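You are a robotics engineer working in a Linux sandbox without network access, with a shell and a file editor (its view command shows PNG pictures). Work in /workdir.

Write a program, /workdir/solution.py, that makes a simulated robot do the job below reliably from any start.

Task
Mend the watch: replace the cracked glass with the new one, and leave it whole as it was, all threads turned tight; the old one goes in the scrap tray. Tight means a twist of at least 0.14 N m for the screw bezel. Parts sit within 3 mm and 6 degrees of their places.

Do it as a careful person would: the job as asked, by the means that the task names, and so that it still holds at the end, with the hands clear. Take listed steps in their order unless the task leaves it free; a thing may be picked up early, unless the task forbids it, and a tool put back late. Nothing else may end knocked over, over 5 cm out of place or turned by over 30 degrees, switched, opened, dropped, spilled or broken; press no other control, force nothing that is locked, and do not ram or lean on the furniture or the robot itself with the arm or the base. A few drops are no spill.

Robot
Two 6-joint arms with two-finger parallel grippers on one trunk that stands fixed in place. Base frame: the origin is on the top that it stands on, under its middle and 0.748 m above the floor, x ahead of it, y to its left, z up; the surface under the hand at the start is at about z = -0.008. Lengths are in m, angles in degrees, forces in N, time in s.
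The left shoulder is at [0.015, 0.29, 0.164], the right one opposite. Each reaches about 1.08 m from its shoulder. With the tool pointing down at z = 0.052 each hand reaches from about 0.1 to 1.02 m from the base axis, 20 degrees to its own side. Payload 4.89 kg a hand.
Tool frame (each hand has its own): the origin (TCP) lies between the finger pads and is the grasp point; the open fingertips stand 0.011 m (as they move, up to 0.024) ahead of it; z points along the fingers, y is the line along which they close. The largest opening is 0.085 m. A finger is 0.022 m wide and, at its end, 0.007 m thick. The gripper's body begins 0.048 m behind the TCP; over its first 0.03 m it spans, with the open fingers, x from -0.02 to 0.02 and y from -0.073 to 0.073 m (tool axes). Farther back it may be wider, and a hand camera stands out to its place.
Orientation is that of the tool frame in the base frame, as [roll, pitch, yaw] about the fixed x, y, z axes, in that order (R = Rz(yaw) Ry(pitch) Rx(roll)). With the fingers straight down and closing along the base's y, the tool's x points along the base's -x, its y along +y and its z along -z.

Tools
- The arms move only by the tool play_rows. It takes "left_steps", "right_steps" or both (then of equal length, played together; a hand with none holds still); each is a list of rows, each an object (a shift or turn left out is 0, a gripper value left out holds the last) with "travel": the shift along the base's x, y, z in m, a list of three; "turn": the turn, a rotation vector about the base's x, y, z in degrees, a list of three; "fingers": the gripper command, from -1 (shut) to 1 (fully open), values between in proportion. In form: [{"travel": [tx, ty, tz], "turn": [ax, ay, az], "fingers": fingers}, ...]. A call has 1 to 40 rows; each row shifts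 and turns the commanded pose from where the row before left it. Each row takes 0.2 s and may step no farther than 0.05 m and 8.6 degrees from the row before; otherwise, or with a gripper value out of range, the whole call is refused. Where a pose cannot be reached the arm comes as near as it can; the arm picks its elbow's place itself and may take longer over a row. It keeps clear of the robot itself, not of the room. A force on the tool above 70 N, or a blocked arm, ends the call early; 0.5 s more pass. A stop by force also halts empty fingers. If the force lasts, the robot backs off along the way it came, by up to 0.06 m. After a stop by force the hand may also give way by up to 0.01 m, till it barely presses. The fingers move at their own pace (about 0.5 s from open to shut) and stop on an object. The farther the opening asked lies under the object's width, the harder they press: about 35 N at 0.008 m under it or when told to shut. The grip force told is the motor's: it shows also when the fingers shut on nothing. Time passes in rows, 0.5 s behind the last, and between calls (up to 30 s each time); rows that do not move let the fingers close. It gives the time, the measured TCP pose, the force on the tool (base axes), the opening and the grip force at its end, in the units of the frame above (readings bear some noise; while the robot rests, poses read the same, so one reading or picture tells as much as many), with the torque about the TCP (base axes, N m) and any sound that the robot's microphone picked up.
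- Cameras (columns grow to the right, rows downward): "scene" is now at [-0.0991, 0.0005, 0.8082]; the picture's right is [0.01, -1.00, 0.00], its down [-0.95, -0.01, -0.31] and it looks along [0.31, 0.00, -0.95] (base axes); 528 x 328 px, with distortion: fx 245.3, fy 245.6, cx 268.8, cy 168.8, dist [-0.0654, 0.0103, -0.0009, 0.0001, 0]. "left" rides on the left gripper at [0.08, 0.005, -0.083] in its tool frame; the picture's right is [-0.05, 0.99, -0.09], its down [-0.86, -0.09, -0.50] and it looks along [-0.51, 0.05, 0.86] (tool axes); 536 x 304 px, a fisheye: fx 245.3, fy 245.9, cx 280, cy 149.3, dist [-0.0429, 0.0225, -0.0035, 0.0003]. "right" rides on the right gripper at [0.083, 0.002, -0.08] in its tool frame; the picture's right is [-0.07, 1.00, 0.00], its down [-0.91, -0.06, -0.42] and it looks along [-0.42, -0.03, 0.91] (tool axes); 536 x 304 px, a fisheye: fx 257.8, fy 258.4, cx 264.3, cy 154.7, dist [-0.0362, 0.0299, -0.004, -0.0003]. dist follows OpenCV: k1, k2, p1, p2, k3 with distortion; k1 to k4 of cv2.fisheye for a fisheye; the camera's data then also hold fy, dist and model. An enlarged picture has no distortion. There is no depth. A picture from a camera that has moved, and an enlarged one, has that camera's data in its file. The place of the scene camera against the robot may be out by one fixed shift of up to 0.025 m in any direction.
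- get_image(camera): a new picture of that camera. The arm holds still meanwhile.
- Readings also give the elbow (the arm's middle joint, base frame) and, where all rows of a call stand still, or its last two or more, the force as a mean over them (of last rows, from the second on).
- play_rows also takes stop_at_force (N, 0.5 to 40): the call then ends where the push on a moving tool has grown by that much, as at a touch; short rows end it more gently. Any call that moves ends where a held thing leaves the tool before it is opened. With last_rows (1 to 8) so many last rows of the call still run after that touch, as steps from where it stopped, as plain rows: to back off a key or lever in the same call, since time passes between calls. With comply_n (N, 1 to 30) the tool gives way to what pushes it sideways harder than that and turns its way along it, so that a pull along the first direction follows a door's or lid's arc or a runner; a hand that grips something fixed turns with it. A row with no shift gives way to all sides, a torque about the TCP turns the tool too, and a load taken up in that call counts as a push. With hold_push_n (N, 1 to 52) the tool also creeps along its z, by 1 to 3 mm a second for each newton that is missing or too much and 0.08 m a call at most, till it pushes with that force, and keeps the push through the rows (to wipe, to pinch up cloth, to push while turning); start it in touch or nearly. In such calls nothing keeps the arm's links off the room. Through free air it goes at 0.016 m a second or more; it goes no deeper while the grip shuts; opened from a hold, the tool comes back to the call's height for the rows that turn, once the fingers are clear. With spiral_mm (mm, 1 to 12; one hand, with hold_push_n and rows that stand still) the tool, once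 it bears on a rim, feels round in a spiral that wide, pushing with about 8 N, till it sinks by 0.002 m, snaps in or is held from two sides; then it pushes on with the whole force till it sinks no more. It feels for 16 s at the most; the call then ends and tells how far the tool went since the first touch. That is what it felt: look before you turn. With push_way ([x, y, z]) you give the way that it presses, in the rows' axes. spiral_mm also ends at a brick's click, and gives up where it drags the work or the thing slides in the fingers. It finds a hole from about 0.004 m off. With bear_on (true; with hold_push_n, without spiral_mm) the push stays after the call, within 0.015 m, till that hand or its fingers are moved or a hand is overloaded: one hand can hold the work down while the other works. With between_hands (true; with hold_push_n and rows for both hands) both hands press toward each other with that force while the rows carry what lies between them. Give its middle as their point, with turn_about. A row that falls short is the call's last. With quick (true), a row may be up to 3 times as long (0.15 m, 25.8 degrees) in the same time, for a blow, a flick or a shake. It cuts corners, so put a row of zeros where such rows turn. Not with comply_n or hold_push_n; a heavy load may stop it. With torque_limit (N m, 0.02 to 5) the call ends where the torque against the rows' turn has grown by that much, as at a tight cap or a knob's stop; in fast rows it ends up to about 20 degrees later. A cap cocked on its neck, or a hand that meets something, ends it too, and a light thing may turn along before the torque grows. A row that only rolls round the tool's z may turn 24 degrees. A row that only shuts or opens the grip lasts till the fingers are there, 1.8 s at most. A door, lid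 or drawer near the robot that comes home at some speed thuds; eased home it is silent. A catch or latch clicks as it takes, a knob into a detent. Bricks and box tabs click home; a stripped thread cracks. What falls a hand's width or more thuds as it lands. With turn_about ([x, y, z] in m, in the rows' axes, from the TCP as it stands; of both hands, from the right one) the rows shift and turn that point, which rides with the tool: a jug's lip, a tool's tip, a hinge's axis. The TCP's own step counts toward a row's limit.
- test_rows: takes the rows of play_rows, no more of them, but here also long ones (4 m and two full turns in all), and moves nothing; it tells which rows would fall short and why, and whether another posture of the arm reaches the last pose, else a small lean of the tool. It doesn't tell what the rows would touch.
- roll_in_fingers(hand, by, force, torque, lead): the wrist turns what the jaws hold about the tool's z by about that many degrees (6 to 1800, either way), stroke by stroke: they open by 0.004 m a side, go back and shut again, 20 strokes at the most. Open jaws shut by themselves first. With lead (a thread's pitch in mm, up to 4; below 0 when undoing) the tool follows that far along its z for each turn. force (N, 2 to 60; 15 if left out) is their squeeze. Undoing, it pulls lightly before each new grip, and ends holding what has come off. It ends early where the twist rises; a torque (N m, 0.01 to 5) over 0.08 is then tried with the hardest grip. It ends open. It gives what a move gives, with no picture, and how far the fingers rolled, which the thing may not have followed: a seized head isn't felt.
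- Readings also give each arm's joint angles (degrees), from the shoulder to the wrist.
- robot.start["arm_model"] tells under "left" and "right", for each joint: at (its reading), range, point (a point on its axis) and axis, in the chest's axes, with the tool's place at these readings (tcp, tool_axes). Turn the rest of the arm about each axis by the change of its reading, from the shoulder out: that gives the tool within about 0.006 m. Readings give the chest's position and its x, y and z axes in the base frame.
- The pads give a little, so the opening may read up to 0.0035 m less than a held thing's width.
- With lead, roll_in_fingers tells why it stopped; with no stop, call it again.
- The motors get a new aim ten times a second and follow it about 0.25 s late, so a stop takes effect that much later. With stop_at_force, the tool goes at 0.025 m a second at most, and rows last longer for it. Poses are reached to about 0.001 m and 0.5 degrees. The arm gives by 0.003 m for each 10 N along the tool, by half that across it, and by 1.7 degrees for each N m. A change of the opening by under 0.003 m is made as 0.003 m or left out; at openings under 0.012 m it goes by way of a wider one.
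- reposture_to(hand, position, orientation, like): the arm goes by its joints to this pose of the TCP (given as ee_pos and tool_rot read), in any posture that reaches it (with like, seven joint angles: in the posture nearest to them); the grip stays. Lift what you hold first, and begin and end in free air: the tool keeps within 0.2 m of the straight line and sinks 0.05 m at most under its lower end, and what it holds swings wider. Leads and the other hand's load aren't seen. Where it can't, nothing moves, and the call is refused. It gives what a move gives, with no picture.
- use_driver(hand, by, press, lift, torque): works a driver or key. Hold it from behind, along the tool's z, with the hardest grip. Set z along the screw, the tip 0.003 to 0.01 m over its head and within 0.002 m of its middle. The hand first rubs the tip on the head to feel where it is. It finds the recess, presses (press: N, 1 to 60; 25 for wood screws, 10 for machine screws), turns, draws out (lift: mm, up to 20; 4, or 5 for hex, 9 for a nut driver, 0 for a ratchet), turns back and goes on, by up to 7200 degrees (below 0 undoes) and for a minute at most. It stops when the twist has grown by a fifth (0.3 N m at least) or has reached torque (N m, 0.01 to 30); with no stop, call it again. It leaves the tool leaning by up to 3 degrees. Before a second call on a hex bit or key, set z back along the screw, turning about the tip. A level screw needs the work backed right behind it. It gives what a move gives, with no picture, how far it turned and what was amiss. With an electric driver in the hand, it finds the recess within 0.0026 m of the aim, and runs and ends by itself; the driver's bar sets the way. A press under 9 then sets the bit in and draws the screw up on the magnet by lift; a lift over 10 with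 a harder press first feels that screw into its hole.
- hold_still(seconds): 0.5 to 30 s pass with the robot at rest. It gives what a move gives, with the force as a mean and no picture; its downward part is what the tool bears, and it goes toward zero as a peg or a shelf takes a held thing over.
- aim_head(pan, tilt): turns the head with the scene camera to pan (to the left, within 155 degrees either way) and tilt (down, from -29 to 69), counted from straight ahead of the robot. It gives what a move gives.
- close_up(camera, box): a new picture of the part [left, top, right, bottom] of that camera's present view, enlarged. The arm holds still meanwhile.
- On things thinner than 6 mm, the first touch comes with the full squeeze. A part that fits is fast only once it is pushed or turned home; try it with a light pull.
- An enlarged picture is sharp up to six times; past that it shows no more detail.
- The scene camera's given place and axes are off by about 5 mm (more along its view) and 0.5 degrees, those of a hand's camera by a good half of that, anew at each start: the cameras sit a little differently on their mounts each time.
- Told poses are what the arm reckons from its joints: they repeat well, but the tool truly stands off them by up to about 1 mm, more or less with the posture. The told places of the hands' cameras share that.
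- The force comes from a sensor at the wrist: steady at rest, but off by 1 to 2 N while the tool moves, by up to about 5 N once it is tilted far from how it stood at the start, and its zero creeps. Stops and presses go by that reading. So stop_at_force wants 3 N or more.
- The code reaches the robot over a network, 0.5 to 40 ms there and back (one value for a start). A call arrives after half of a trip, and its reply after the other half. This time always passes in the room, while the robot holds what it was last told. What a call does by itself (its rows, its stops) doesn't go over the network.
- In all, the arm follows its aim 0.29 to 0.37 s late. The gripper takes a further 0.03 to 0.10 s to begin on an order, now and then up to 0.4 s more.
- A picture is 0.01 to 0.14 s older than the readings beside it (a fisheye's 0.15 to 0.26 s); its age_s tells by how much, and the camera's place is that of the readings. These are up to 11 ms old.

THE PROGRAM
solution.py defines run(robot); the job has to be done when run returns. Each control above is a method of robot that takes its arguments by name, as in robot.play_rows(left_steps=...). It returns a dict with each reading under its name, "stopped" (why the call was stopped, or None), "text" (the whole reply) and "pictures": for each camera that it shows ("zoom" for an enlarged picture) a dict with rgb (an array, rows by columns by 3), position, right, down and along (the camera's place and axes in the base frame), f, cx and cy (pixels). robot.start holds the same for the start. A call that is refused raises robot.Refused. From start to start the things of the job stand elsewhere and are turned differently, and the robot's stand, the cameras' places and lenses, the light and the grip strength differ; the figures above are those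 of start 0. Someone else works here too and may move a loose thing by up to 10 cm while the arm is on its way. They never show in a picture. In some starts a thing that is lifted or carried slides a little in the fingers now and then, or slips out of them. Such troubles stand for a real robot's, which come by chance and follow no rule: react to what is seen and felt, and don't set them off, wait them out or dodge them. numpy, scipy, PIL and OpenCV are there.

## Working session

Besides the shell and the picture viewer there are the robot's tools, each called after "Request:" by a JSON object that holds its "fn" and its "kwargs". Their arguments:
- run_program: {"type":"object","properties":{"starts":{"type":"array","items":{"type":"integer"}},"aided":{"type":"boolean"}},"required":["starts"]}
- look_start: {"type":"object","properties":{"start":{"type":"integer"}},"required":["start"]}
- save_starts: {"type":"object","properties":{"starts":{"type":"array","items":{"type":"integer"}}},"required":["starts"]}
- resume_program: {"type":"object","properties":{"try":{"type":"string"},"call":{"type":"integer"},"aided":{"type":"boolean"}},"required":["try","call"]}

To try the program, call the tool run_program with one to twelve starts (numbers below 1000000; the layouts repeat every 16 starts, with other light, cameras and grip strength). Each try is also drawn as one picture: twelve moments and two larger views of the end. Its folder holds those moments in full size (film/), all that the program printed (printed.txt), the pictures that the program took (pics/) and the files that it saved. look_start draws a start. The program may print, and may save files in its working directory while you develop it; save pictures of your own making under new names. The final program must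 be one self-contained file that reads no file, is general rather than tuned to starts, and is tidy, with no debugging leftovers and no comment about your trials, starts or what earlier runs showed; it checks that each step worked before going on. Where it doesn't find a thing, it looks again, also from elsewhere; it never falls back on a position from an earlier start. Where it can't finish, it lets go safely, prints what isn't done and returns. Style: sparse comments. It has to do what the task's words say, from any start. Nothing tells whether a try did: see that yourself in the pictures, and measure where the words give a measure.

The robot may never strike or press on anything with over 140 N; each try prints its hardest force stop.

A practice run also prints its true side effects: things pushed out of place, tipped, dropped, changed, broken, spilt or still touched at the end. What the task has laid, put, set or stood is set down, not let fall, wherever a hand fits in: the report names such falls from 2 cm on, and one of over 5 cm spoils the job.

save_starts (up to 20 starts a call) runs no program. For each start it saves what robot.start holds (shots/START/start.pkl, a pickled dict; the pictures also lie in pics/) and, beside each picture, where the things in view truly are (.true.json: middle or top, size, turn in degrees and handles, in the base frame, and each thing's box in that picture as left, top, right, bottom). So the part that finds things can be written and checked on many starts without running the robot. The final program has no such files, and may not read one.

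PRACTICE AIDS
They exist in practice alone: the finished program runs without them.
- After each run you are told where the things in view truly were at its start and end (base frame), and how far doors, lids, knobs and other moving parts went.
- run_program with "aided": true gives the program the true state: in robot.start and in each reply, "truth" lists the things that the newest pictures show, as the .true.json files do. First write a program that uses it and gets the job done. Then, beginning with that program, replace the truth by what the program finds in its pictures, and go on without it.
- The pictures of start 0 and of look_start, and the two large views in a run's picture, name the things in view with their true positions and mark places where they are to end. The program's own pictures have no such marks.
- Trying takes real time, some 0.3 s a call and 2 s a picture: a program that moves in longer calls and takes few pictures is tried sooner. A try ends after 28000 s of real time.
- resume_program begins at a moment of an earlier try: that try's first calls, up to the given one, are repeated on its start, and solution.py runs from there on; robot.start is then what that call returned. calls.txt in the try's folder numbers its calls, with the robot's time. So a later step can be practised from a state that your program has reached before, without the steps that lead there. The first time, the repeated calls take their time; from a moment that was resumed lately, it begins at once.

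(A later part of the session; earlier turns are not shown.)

```bash
cd /workdir; ls; wc -l main.py devtail.py exp_slip.py; cat main.py
```

```text
devtail.py
dl.py
ed.py
exp.py
exp_lib.py
exp_slip.py
fall.py
lib0.py
main.py
main_v1.py
main_v2.py
mk.py
mont.py
pics
reachplot.py
room.py
runs
shots
solution.py
start0
t1.py
t10.py
t11.py
t12.py
t13.py
t14.py
t2.py
t3.py
t4.py
t5.py
t6.py
t7.py
t8.py
t9.py
tr.sh
v0.py
 1092 main.py
   61 devtail.py
   31 exp_slip.py
 1184 total
"""Replace the cracked glass of a pocket watch that is held in a vice."""
from collections import namedtuple

import cv2
import numpy as np
from scipy import ndimage
from scipy.optimize import differential_evolution, least_squares
from scipy.spatial.transform import Rotation

# Sizes are in lid diameters. seat: height of the part's foot on the watch, over the bench; hole: its radius; bite: fingertips
# over the foot, in m; outline, marks, underside: circles (radius, height), the last as they show when the part is upside down.
Part = namedtuple("Part", "name width height seat hole bite outline marks underside", defaults=((), ()))
LID = Part("lid", 1.0, 0.248, 0.625, 0.29, 0.003, ((0.5, 0), (0.5, 0.245)), ((0.292, 0.248), (0.335, 0.248)), ((0.465, 0.248),))
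BEZEL = Part("bezel", 0.903, 0.17, 0.625, 0.375, 0.0025, ((0.452, 0), (0.452, 0.165)), ((0.37, 0.17),), ((0.37, 0), (0.452, 0.17)))
RING = Part("ring", 0.803, 0.104, 0.653, 0.365, 0.0006, ((0.402, 0), (0.402, 0.104)), ((0.373, 0.104),))
GLASS = Part("new glass", 0.718, 0.2, 0.622, -1, 0.0033, ((0.395, 0), (0.395, 0.03), (0.359, 0.165), (0.325, 0.2)))
OLD_GLASS = GLASS._replace(name="cracked glass")
WATCH_HEIGHT = LID.seat + LID.height
ENAMEL_RADIUS = 0.313

Pose = namedtuple("Pose", "position yaw tilt", defaults=(0,))
UP = np.array([0.0, 0.0, 1.0])
ANGLES = np.linspace(0, 2 * np.pi, 72, endpoint=False)
RAYS = np.stack([np.cos(ANGLES), np.sin(ANGLES), 0 * ANGLES], -1)
FULLY_OPEN = 0.085
TIGHT = 0.2
TRAY_RIM = 0.018
VICE_HEIGHT = 0.022
BOW_REACH = 0.068


class Stuck(Exception):
    """The job cannot go on."""


class Slipped(Exception):
    """The part is no longer in the fingers."""


def at(xy, z):
    return np.array([xy[0], xy[1], z], float)


def pointing_down(yaw, tilt=0):
    """A positive tilt leans the hand toward its camera."""
    return Rotation.from_euler("xyz", [180, tilt, yaw], degrees=True)


def tip_length(opening):
    """How far the fingertips stand ahead of the TCP; they swing on an arc."""
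    return np.sqrt(0.0567 ** 2 - (opening / 2 - 0.0055) ** 2) - 0.032


# ---------------------------------------------------------------- seeing

def project(pic, points):
    rel = np.asarray(points, float) - pic["position"]
    x, y, z = rel @ pic["right"], rel @ pic["down"], rel @ pic["along"]
    if pic.get("model") == "fisheye":
        r = np.hypot(x, y) + 1e-12
        angle = np.arctan2(r, z)
        scale = angle * np.polyval([*pic["dist"][::-1], 1], angle ** 2) / r
    else:
        scale = 1 / np.maximum(z, 1e-6)
    return np.stack([pic["f"] * x * scale + pic["cx"], pic.get("fy", pic["f"]) * y * scale + pic["cy"]], -1)


def sample(pic, points, blur=0.6):
    """Colours at a two-dimensional array of points; black outside the picture."""
    uv = project(pic, points).astype(np.float32)
    rgb = cv2.GaussianBlur(np.asarray(pic["rgb"], np.float32), (0, 0), blur)
    return cv2.remap(rgb, uv[..., 0], uv[..., 1], cv2.INTER_LINEAR)


def level_grid(centre, half_x, half_y, cell):
    nx, ny = round(half_x / cell), round(half_y / cell)
    x, y = np.mgrid[-nx:nx + 1, -ny:ny + 1] * cell
    return np.stack([x, y, 0 * x], -1) + centre


def tones(rgb):
    """Redness, blueness and brightness, on a log scale."""
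    log = np.log(rgb + 8)
    return np.stack([log[..., 0] - log[..., 1], log[..., 2] - log[..., 1], log.mean(-1)], -1)


def ring_mean(image, radius):
    n = int(radius + 3)
    kernel = np.exp(-(np.hypot(*np.mgrid[-n:n + 1, -n:n + 1]) - radius) ** 2)
    return cv2.filter2D(image.astype(np.float32), -1, kernel / kernel.sum(), borderType=cv2.BORDER_CONSTANT)


class Bench:
    """Plan view of the mat and what lies on it, from one picture."""
    CELL = 0.002

    def __init__(self, pic, z):
        self.eye = np.asarray(pic["position"], float)
        self.points = level_grid([0.18, 0, z], 0.27, 0.4, self.CELL)
        rgb = sample(pic, self.points)
        self.seen = ndimage.binary_erosion(rgb.max(-1) > 0, iterations=2)
        tone = cv2.GaussianBlur(tones(rgb), (0, 0), 0.7)
        middle = self.seen & (np.abs(self.points[..., 0] - 0.2) < 0.13) & (np.abs(self.points[..., 1]) < 0.3)
        middle &= tone[..., 2] > np.percentile(tone[middle, 2], 80) - 0.7
        self.tone = tone - np.median(tone[middle], 0)
        for limit in (0.08, 0.06):
            plain = self.plain(limit).astype(np.float32)[..., None]
            drift = cv2.GaussianBlur(self.tone * plain, (0, 0), 12)
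            self.tone -= drift / (cv2.GaussianBlur(plain, (0, 0), 12)[..., None] + 0.02)
        self.mat = ~ndimage.binary_opening(~self.plain(0.075), np.ones((2, 2)))

    def plain(self, limit):
        return self.seen & (np.hypot(self.tone[..., 0], self.tone[..., 1]) < limit) & (self.tone[..., 2] > -0.6)

    def around(self, image, radius):
        return ring_mean(image, radius / self.CELL)

    def peak(self, score, height):
        """The best place, for a thing that shows at this height over the bench."""
        cell = np.unravel_index(score.argmax(), score.shape)
        point = self.points[cell]
        return (point + (self.eye - point) * height / (self.eye[2] - point[2]))[:2], score[cell]

    def watch(self):
        warmth = self.tone[..., 0] - self.tone[..., 1]
        gold = (warmth > 0.2) | ((self.tone[..., 2] > 0.3) & (warmth > -0.1))
        steel = (self.tone[..., 1] > 0.15) & (self.tone[..., 2] < 0)
        score = (self.around(gold, 0.026) * self.around(~gold & ~self.mat, 0.008)
                 * np.minimum(self.around(steel, 0.05), 0.3) / 0.3 * self.around(self.mat, 0.095) ** 2)
        place, score = self.peak(score, 0.05)
        return place if score > 0.15 else None

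    def red_tray(self):
        labels, _ = ndimage.label(ndimage.binary_opening(self.seen & (self.tone[..., 0] > 0.45), np.ones((4, 4))))
        for label in np.flatnonzero(np.bincount(labels.ravel())[1:] * self.CELL ** 2 > 0.004) + 1:
            blob = ndimage.binary_fill_holes(labels == label)
            sides = cv2.minAreaRect(self.points[blob][:, :2].astype(np.float32))[1]
            border = ndimage.binary_dilation(blob, iterations=6) & ~ndimage.binary_dilation(blob, iterations=3)
            if 0.05 < min(sides) and max(sides) < 0.15 and self.mat[border].mean() > 0.3:
                return blob
        return labels < 0

    def tray(self):
        """The tray's middle, the yaw at which the fingers close along it, and its length plus width."""
        blob = self.red_tray()
        if not blob.any():
            return None
        middle, sides, angle = cv2.minAreaRect(self.points[blob][:, :2].astype(np.float32))
        return np.array(middle), angle + 90 * (sides[0] > sides[1]), sum(sides)

    def part(self, part, size, taken):
        radius = part.outline[0][0] * size
        red, blue, bright = np.moveaxis(self.tone, -1, 0)
        thing = self.seen & ~self.mat
        if part == RING:
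            wall, middle = red - blue > 0.12, self.mat
        elif part == BEZEL:
            wall, middle = thing & (red - blue < 0.12), self.mat
        elif part == LID:
            wall, middle = thing & (red > 0.08), thing
        else:
            wall = middle = thing & (blue - red > 0.04) & (bright > -0.4)
        score = self.around(wall, 0.87 * radius) * self.around(middle, 0.55 * radius) * self.around(self.mat, radius + 0.008)
        score[self.red_tray()] = 0
        for xy in taken:
            score[np.linalg.norm(self.points[..., :2] - xy, axis=-1) < 0.02] = 0
        place, score = self.peak(score, part.height * size / 2)
        return place if score > 0.45 else None


class Room:
    """Clearance on the bench, for choosing where and how to bring a hand down."""

    def __init__(self, views, hand, watch):
        self.points, self.hand, self.watch = views[0].points[..., :2], hand, watch
        mat = np.any([view.mat for view in views], 0)
        labels, _ = ndimage.label(~mat)
        self.low = self.distance(~mat)
        if watch is not None:
            eye = views[0].eye
            raised = self.lookup(self.low, (eye[:2] + (self.points - eye[:2]) * eye[2] / (eye[2] - VICE_HEIGHT))[..., None, :]) < 0
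            self.low = self.distance(~mat | raised & (self.from_watch(self.points[..., None, :]) < 0.095))
        self.tall = self.distance(labels == labels[0, 0])

    @staticmethod
    def distance(taken):
        return (ndimage.distance_transform_edt(~taken) - ndimage.distance_transform_edt(taken)) * Bench.CELL

    def lookup(self, field, points):
        cells = np.moveaxis((points[..., :2] - self.points[0, 0]) / Bench.CELL, -1, 0)
        return ndimage.map_coordinates(field, cells, order=1, mode="nearest").min(-1)

    def from_watch(self, points):
        return np.linalg.norm(points[..., :2] - self.watch, axis=-1).min(-1)

    def for_hand(self, xy, opening, yaw, tilt=0):
        """The least gap round hand and wrist. Tall things are taken to slope back, as the leaflet does."""
        def placed(*points):
            return (np.asarray(xy)[..., :2] @ np.eye(2, 3) + 0.025 * UP)[..., None, :] + pointing_down(yaw, tilt).apply(points)

        pads = placed(*[(x, side * (opening / 2 + y), 0) for x in (-0.011, 0, 0.011) for y in (0.004, 0.013) for side in (-1, 1)])
        knuckles, camera, wrist = placed((0, 0.055, -0.04), (0, -0.055, -0.04)), placed((0.07, 0, -0.1)), placed((0, 0, -0.242))
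        gaps = [self.lookup(self.low, pads)]
        for balls, radius in ((knuckles, 0.02), (camera, 0.025), (placed((0, 0, -0.12)), 0.05), (wrist, 0.06), (self.hand.forearm(wrist), 0.06)):
            height = balls[..., 0, 2]
            gaps.append(self.lookup(self.tall, balls) + 0.27 * height - radius)
            gaps.append(np.hypot(np.maximum(self.from_watch(balls) - 0.03, 0), np.maximum(height - 0.05, 0)) - radius)
        return np.minimum.reduce(gaps)


def fit_enamel(pic, guess, reach):
    """Centre and radius of the lid's blue ring, as it shows in the level plane through guess."""
    cell = 0.0004
    points = level_grid(guess, reach + 0.026, reach + 0.026, cell)
    tone = tones(sample(pic, points, 1.2))
    blue = np.clip(tone[..., 1] - tone[..., 0], -0.4, 0.5)
    near = np.linalg.norm(points - guess, axis=-1) < reach
    radii = np.arange(0.014, 0.022, cell)
    scores = []
    for radius in radii:
        inside, band, outside = (ring_mean(blue, k * radius / cell) for k in (0.89, 1, 1.14))
        scores.append(near * (band - np.maximum(inside, outside)))
    best = np.unravel_index(np.argmax(scores), np.shape(scores))
    if np.max(scores) < 0.1:
        return None
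    centre, radius = points[best[1:]], radii[best[0]]
    across = np.linspace(0.89, 1.11, 49)
    for _ in range(2):
        slope = np.gradient(sample(pic, centre + RAYS[:, None] * radius * across[:, None], 1.2)[..., 0], axis=1)
        edges = [np.maximum(sign * slope, 0) ** 3 * (sign * (across - 1) > 0) + 1e-9 for sign in (-1, 1)]
        found = radius * np.mean([edge @ across / edge.sum(1) for edge in edges], 0)
        fit = least_squares(lambda v: RAYS[:, :2] @ v[:2] + v[2] - 1e3 * found, [0, 0, 1e3 * radius], loss="cauchy", f_scale=0.1)
        centre, radius = centre + at(fit.x / 1e3, 0), fit.x[2] / 1e3
    return (centre, radius) if np.median(np.abs(fit.fun)) < 0.12 else None


def fit_part(pic, part, size, guess, reach):
    """Match the part's edges, its foot at the height of guess. Gives the foot's middle and a score up to 1."""
    cell = 0.00025
    eye = pic["position"] - guess

    def circle(radius, height):
        scale = eye[2] / (eye[2] - height * size)
        return (1 - scale) * eye[:2] + scale * radius * size * RAYS[:, :2]

    circles = np.array([circle(*c) for c in part.outline])
    outline = circles[(circles * RAYS[:, :2]).sum(-1).argmax(0), np.arange(len(RAYS))]
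    curves = [outline] + [circle(*c) for c in part.marks]
    half = np.abs(outline).max() + reach + 0.002
    tone = tones(sample(pic, level_grid(guess, half, half, cell))) * np.float32([1, 1, 0.5])
    gx, gy = np.gradient(cv2.GaussianBlur(tone, (0, 0), 2.0), axis=(0, 1))
    n, middle = round(reach / cell), len(tone) // 2
    score = np.zeros((2 * n + 1, 2 * n + 1), np.float32)
    for curve in curves:
        for (i, j), (c, s, _) in zip(np.rint(curve / cell).astype(int) + middle, RAYS.astype(np.float32)):
            window = np.s_[i - n:i + n + 1, j - n:j + n + 1]
            across = np.linalg.norm(gx[window] * c + gy[window] * s, axis=-1)
            along = np.linalg.norm(gx[window] * s - gy[window] * c, axis=-1)
            score += (across - along) / (across + along + 0.01)
    score = cv2.GaussianBlur(score, (0, 0), 1.0) / (len(curves) * len(RAYS))
    best = np.unravel_index(score.argmax(), score.shape)
    return guess + at((np.array(best) - n) * cell * (1 - part.height * size / 2 / eye[2]), 0), score[best]


def upside_down(part):
    return part._replace(outline=tuple((radius, part.height - height) for radius, height in part.outline), marks=part.underside)


def dark_lines(pic, face, half):
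    """Fine dark lines in the level plane through face, in cells of a quarter millimetre."""
    bright = tones(sample(pic, level_grid(face, half, half, 0.00025), 1.5))[..., 2]
    return cv2.GaussianBlur(cv2.morphologyEx(bright, cv2.MORPH_BLACKHAT, np.ones((11, 11))), (0, 0), 2)


def cracked(pic, face):
    note("lines", round(float(np.percentile(dark_lines(pic, face, 0.008), 95)), 3))
    return np.percentile(dark_lines(pic, face, 0.008), 95) > 0.08


def crack_shift(before, after, face):
    """How far the cracks have moved between two pictures, in the level plane through face."""
    match = cv2.matchTemplate(dark_lines(after, face, 0.02), dark_lines(before, face, 0.008), cv2.TM_CCOEFF_NORMED)
    _, best, _, where = cv2.minMaxLoc(match)
    return np.linalg.norm(np.array(where) * 0.00025 - 0.012) if best > 0.4 else np.inf


def novelty(before, after, points):
    """From 1 where something new shows to -1 where nothing does."""
    old, new = (tones(sample(pic, points, 1.0)) * np.float32([1, 1, 0.4]) for pic in (before, after))
    seen = ndimage.binary_erosion(np.minimum(old, new)[..., 2] > 0.4 * np.log(9), iterations=2)
    new -= np.median((new - old)[seen], 0)
    kernel = cv2.getStructuringElement(cv2.MORPH_CROSS, (3, 3))
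    change = np.linalg.norm(new - np.clip(new, cv2.erode(old, kernel), cv2.dilate(old, kernel)), axis=-1)
    off_mat = np.linalg.norm((new - np.median(new[seen], 0))[..., :2], axis=-1)
    return seen * (2 * np.clip(np.minimum(change / 0.05 - 0.5, off_mat / 0.03 - 1), 0, 1) - 1)


def silhouette(part, size, centre, axis, eye, rays):
    """How surely each ray meets the part, taken as a short tube."""
    rel, half = eye - centre, part.height * size / 2
< truncated lines 342-783 >
...its place between the fingers."""
        hand = self.hand
        foot = hand.pos - self.hang(part) * UP
        seen, score = fit_part(hand.look(foot + 0.005 * UP, 0.04), part, self.size, foot, 0.01)
        note("in hand", part.name, (1e3 * (seen - foot)).round(1), round(float(score), 2))
        return score < 0.35 or np.linalg.norm(seen - foot) > 0.0023

    # handling

    def straddle(self, part, xy, yaw, foot):
        z = foot + self.hang(part)
        self.hand.fingers(self.span(part))
        self.travel(xy, z + 0.018, yaw)
        return not self.hand.feel_down(z)

    def grasp(self, part, xy, yaw, foot, leeway=0.002):
        hand = self.hand
        if self.straddle(part, xy, yaw, foot) and hand.grip(part.width * self.size, 0.01 if part in (LID, BEZEL) else 0.006, leeway):
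            return True
        self.misses += [(xy, yaw)] * (xy is not self.watch)
        hand.fingers(self.span(part))
        self.rise()
        return False

    def pick(self, part, xy):
        """Take a part up from the bench; tells whether it is held."""
        hand, guess = self.hand, at(xy, self.bench_z)
        yaw = self.roomy_yaw(part, xy)
        if yaw is None:
            self.places[part] = self.rescue(part, guess + part.height * self.size / 2 * UP, UP)
            return False
        hand.fingers(FULLY_OPEN)
        self.travel(xy, self.hover, yaw)
        pic = hand.look(guess, 0.05)
        foot, score = fit_part(pic, part, self.size, guess, 0.012)
        top, reverse = fit_part(pic, upside_down(part), self.size, guess, 0.012)
        note("on bench", part.name, foot.round(4), round(float(score), 2), round(float(reverse), 2))
        if part == OLD_GLASS and score > 0.4:
            if cracked(pic, foot + part.height * self.size * UP):
                return self.grasp(part, foot, yaw, self.bench_z, leeway=0.006)
            self.places[GLASS] = foot[:2]
            return False
        if part != RING and reverse > max(score - 0.03, 0.42):
            self.turn_over(part, top, yaw)
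            return False
        return score > 0.4 and self.grasp(part, foot, yaw, self.bench_z)

    def carry(self, part, xy, yaw=None):
        hand = self.hand
        hurdle = self.seat(GLASS) + (0.06 if part in (GLASS, OLD_GLASS) else GLASS.height) * self.size
        z = hurdle + 0.007 + self.hang(part)
        hand.to_height(z, 0.008)
        yaw = self.choose_yaw(xy, lambda yaw: 0) if yaw is None else yaw
        self.travel(xy, z, hand.yaw if yaw is None else yaw)

    def lower(self, part, floor):
        """Sink until the held part bears. Gives how far over the floor its foot is then."""
        hand, z = self.hand, floor + self.hang(part)
        if hand.aim[2] < z + 0.022 or not hand.feel_down(z + 0.02, step=0.003):
            hand.feel_down(z - 0.008, 3.5)
        return hand.pos[2] - z

    def let_go(self, gap=0.012):
        self.hand.release(gap)
        self.rise()

    def park(self, part, spot=None):
        for last in (False, True):
            spot = self.free_spot(part) if spot is None or last else spot
            self.carry(part, spot, self.roomy_yaw(part, spot))
            if self.lower(part, self.bench_z) < 0.005:
                break
        self.let_go()
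        self.places[part] = spot
        return True

    def move(self, part, deliver):
        """Take the part from wherever it is and deliver it, starting over after a slip or a miss."""
        loosen = {LID: self.pull_lid, BEZEL: self.unscrew_bezel, RING: self.lift_ring}.get(part, self.lift_glass)
        self.origin, self.pics_before, self.room_before = self.places[part], self.snapshots(), self.room
        searches = 0
        for _ in range(14):
            try:
                if part not in self.places:
                    searches += 1
                    self.places[part] = self.locate(part, searches - 1)
                place = self.places.pop(part)
                if (loosen() if place is self.watch else self.pick(part, place)) and deliver():
                    return
            except Slipped:
                note("SLIPPED", part.name)
                self.let_go(0.02)
        raise Stuck(f"cannot get the {part.name} to its place")

    # parts that lie awkwardly

    def seize(self, part, tips, yaw, tilt):
        """Grip the part with the fingertips at this point, or as low as they get."""
        hand, width = self.hand, part.width * self.size
        dip = 0.011 * np.sin(np.radians(tilt))
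        tips = at(tips - pointing_down(yaw).apply([dip, 0, 0]), max(tips[2], self.bench_z + 0.0012 + abs(dip)))
        tcp = tips - pointing_down(yaw, tilt).apply(tip_length(width) * UP)
        hand.fingers(self.span(part) + 0.004)
        self.travel(tcp, tcp[2] + 0.035, yaw, tilt)
        if hand.feel_down(tcp[2], step=0.0015):
            note("seize stopped", round(1e3 * (hand.pos[2] - tcp[2]), 1))
            hand.to_height(hand.aim[2] + 0.0025 + tip_length(width - 0.01) - tip_length(hand.opening))
        self.misses.append((tips, yaw))
        if not hand.grip(width, 0.01, 0.007):
            raise Slipped
        self.rise(0.02, 0.004)
        self.misses.pop()

    def touch_down(self, spot, yaw, tilt):
        self.travel(spot, self.bench_z + 0.065, yaw, tilt)
        self.hand.feel_down(self.bench_z + 0.01, 3.5)

    def rescue(self, part, centre, axis):
        """Grip the part across its level diameter and lay it flat on a free place, which is returned."""
        spot, *grips = self.leaning_spot(part, -30, 30) if axis[2] < 0.4 else [self.free_spot(part, [(0, -15), (0, 15)])]

        def cost(yaw):
            slope = abs(pointing_down(yaw).apply([0, 1, 0]) @ axis)
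            return 0.04 * slope ** 1.5 - 0.3 * min(self.room.for_hand(centre, self.span(part), yaw), 0.007)

        for tilt in (0, -12, 12, -20, 20):
            yaw = self.choose_yaw(centre, cost, tilt)
            if yaw is not None:
                break
        else:
            raise Stuck(f"the {part.name} is out of reach")
        self.seize(part, centre - 0.005 * UP, yaw, tilt)
        ahead, _, down = pointing_down(yaw).inv().apply(axis)
        tilt -= np.degrees(np.arctan2(ahead, -down))
        self.touch_down(spot, *grips[int(tilt > 0)] if grips else (0, np.clip(tilt, -15, 15)))
        self.let_go()
        return spot

    def turn_over(self, part, foot, yaw):
        """Stand the part on its edge and roll it on, so that it turns between the pads."""
        hand = self.hand
        spot, first, second = self.leaning_spot(part, 35, -60)
        self.seize(part, foot, yaw, 0)
        self.touch_down(spot, 0, 0)
        self.let_go()
        self.seize(part, at(spot, self.bench_z), *first)
        self.touch_down(spot, *second)
        angles = np.radians(np.linspace(95, 150, 23))
        arc = pointing_down(hand.yaw).apply(np.stack([np.cos(angles), 0 * angles, -np.sin(angles)], -1)) * part.width * self.size / 2
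        hand.play([{"travel": step.tolist()} for step in np.diff(arc, axis=0)], hold_push_n=16 if part == LID else 12, push_way=[0, 0, -1])
        hand.sync()
        self.let_go(0.016)

    # taking apart

    def pull_lid(self):
        hand = self.hand
        if self.grasp(LID, self.watch, 0, self.seat(LID)):
            hand.follow([hand.at_height(hand.aim[2] + 0.016)], 0.001)
        return hand.held

    def turn_bezel(self, **options):
        """One spell of turning; gives the reason why it stopped."""
        hand = self.hand
        stopped = str(hand.call("roll_in_fingers", hand=hand.name, **options)["stopped"])
        hand.sync()
        if "come off" not in stopped:
            hand.held = None
        return stopped

    def unscrew_bezel(self):
        hand = self.hand
        for spell in range(8):
            if not self.grasp(BEZEL, self.watch, hand.yaw * bool(spell), self.seat(BEZEL)):
                break
            low = hand.aim[2]
            if hand.follow([hand.at_height(low + 0.007)], 0.0005, stop_at_force=6):
                hand.to_height(low)
                self.turn_bezel(by=-720, force=30, lead=-1.0)
            if hand.held:
                hand.to_height(low + 0.012, 0.002)
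                break
        return hand.held

    def lift_ring(self):
        """A ring pushed against the glass clings to it, so lift only while the cracks stay put."""
        hand = self.hand
        face = at(self.watch, self.seat(GLASS) + GLASS.height * self.size)
        for aside in (0, -0.8, 0.8, -0.3, 0.4, -1.2, 1.2) * 4:
            if not self.straddle(RING, self.watch + [0, aside / 1000], 0, self.seat(RING)):
                raise Slipped
            low, before = hand.aim, hand.look(face, 0.035)
            if not hand.grip(RING.width * self.size, 0.006):
                raise Slipped
            hand.follow([Pose(low + 0.0015 * UP, 0), Pose(low + 0.0015 * UP, 10)], 0.001)
            for lift in (0.007, 0.017):
                hand.go(low + lift * UP, 10, step=0.0015)
                shift = crack_shift(before, hand.look(face, 0.035), face)
                note("shift", round(1e3 * shift, 1))
                if shift > 0.0017:
                    hand.feel_down(low[2] + 0.001)
                    hand.release()
                    break
            else:
                return hand.held
        raise Stuck("the ring does not come off the glass")

    def lift_glass(self):
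        if self.grasp(GLASS, self.watch, 0, self.seat(GLASS)):
            self.hand.to_height(self.hand.aim[2] + 0.006, 0.001)
        return self.hand.held

    def set_aside(self, part, grips=((0, 0),)):
        spot = self.free_spot(part, grips)
        self.move(part, lambda: self.park(part, spot))

    def remove_bezel(self):
        self.levels[GLASS], self.levels[BEZEL] = self.gauge(GLASS), self.gauge(BEZEL)
        self.set_aside(BEZEL, [(0, 0), (self.hand.side * 270, 0)])

    def scrap_glass(self):
        self.tray = self.survey(Bench.tray, "the tray", TRAY_RIM)
        self.move(OLD_GLASS, self.put_in_tray)

    def put_in_tray(self):
        hand = self.hand
        xy, lengthwise, extent = self.tray
        for _ in range(6):
            self.carry(OLD_GLASS, xy, self.choose_yaw(xy, lambda yaw: 1e-4 * max(abs((yaw - lengthwise + 90) % 180 - 90), 20)))
            middle, lengthwise, seen = Bench(hand.look(), self.bench_z + TRAY_RIM).tray() or self.survey(Bench.tray, "the tray", TRAY_RIM)
            xy = middle - hand.rot.apply([(extent - seen) / 2, 0, 0])[:2]  # the fingers hide the near rim
            note("tray", xy.round(4), round(seen, 3), round(extent, 3))
            if np.linalg.norm(xy - hand.pos[:2]) < 0.007 and self.lower(OLD_GLASS, self.bench_z) < 0.012:
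                face = hand.pos - 0.018 * UP
                self.let_go(0.007)
                return cracked(hand.look(face, 0.05), face)
        raise Stuck("cannot get the cracked glass into the tray")

    # putting together

    def gauge(self, part):
        """How far the top of a part on the watch lies over its due height, by touch."""
        due = self.seat(part) + part.height * self.size
        level = self.touch(self.watch, due, 0.008, {GLASS: 0.3, BEZEL: 0.79, LID: 0.7}[part] * self.size) - due
        note("gauge", part.name, round(1e3 * level, 1))
        return level - self.levels.get(part, 0)

    def put_on(self, part, finish):
        def deliver():
            self.carry(part, self.watch)
            if not self.askew(part) and self.settle(part):
                return finish()
            self.park(part)
            return False

        self.move(part, deliver)

    def settle(self, part):
        """Let the chamfers guide the held part down; tells whether it got to its seat."""
        rest = self.lower(part, self.seat(part))
        if rest > 0.011:
            return False
        low = self.hand.press(10) - self.hang(part) - self.seat(part)
        note("settle", part.name, round(1e3 * rest, 1), round(1e3 * low, 1))
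        return low < {BEZEL: 0.005, LID: 0.0025}.get(part, 0.001)

    def leave_glass(self):
        self.let_go()
        return abs(self.gauge(GLASS)) < 0.0008

    def leave_ring(self):
        self.let_go()
        foot = at(self.watch, self.seat(RING))
        seen, score = fit_part(self.hand.look(foot, 0.04), RING, self.size, foot, 0.008)
        note("ring", (1e3 * (seen - foot)).round(1), round(float(score), 2))
        return score > 0.5 and np.linalg.norm(seen - foot) < 0.0018

    def tighten_bezel(self):
        hand = self.hand
        hand.release()
        for _ in range(8):
            if not self.grasp(BEZEL, self.watch, hand.yaw, self.seat(BEZEL)):
                break
            if "rose to the torque" in self.turn_bezel(by=540, force=20, lead=1.0, torque=TIGHT):
                self.let_go()
                return abs(self.gauge(BEZEL)) < 0.0008
        return False

    def click_lid(self):
        hand = self.hand
        self.let_go()
        for force in (20, 35, 50):
            hand.fingers(0.7 * self.size)
            self.travel(self.watch, self.top + 0.032, 0)
            hand.feel_down(self.top + 0.018)
            hand.press(force)
            self.rise()
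            level = self.gauge(LID)
            note("snaps", force, hand.snaps)
            if abs(level) < (0.0008 if hand.snaps else 0.0003):
                return True
        return False

    def find_glass(self):
        self.places[GLASS] = self.find_on_mat(GLASS)
        if self.places[GLASS] is None:
            raise Stuck("cannot find the new glass")

    def fit_glass(self):
        self.find_glass()
        self.put_on(GLASS, self.leave_glass)

    def fit_lid(self):
        self.hand.snaps = 0
        self.put_on(LID, self.click_lid)

    def retire(self):
        """Set down what is still held and lift the hand clear."""
        hand = self.hand
        hand.sync()
        if hand.held:
            hand.held = None
            hand.feel_down(self.bench_z + 0.015, step=0.002)
        hand.release()
        hand.follow([hand.at_height(max(hand.aim[2], self.hover + 0.12))], 0.02)


def run(robot):
    job = Repair(robot)
    steps = {
        "find the watch": job.find_watch,
        "measure it": job.measure_watch,
        "find the new glass": job.find_glass,
        "take off the lid": lambda: job.set_aside(LID),
        "unscrew the bezel": job.remove_bezel,
        "take off the ring": lambda: job.set_aside(RING),
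        "scrap the cracked glass": job.scrap_glass,
        "fit the new glass": job.fit_glass,
        "fit the ring": lambda: job.put_on(RING, job.leave_ring),
        "screw the bezel tight": lambda: job.put_on(BEZEL, job.tighten_bezel),
        "click the lid on": job.fit_lid,
    }
    try:
        for name in list(steps):
            steps[name]()
            del steps[name]
        print("The watch is mended.")
    except (Stuck, robot.Refused) as trouble:
        print(f"Stopped: {trouble}. Not done: {', '.join(steps)}.")
    finally:
        job.retire()
```

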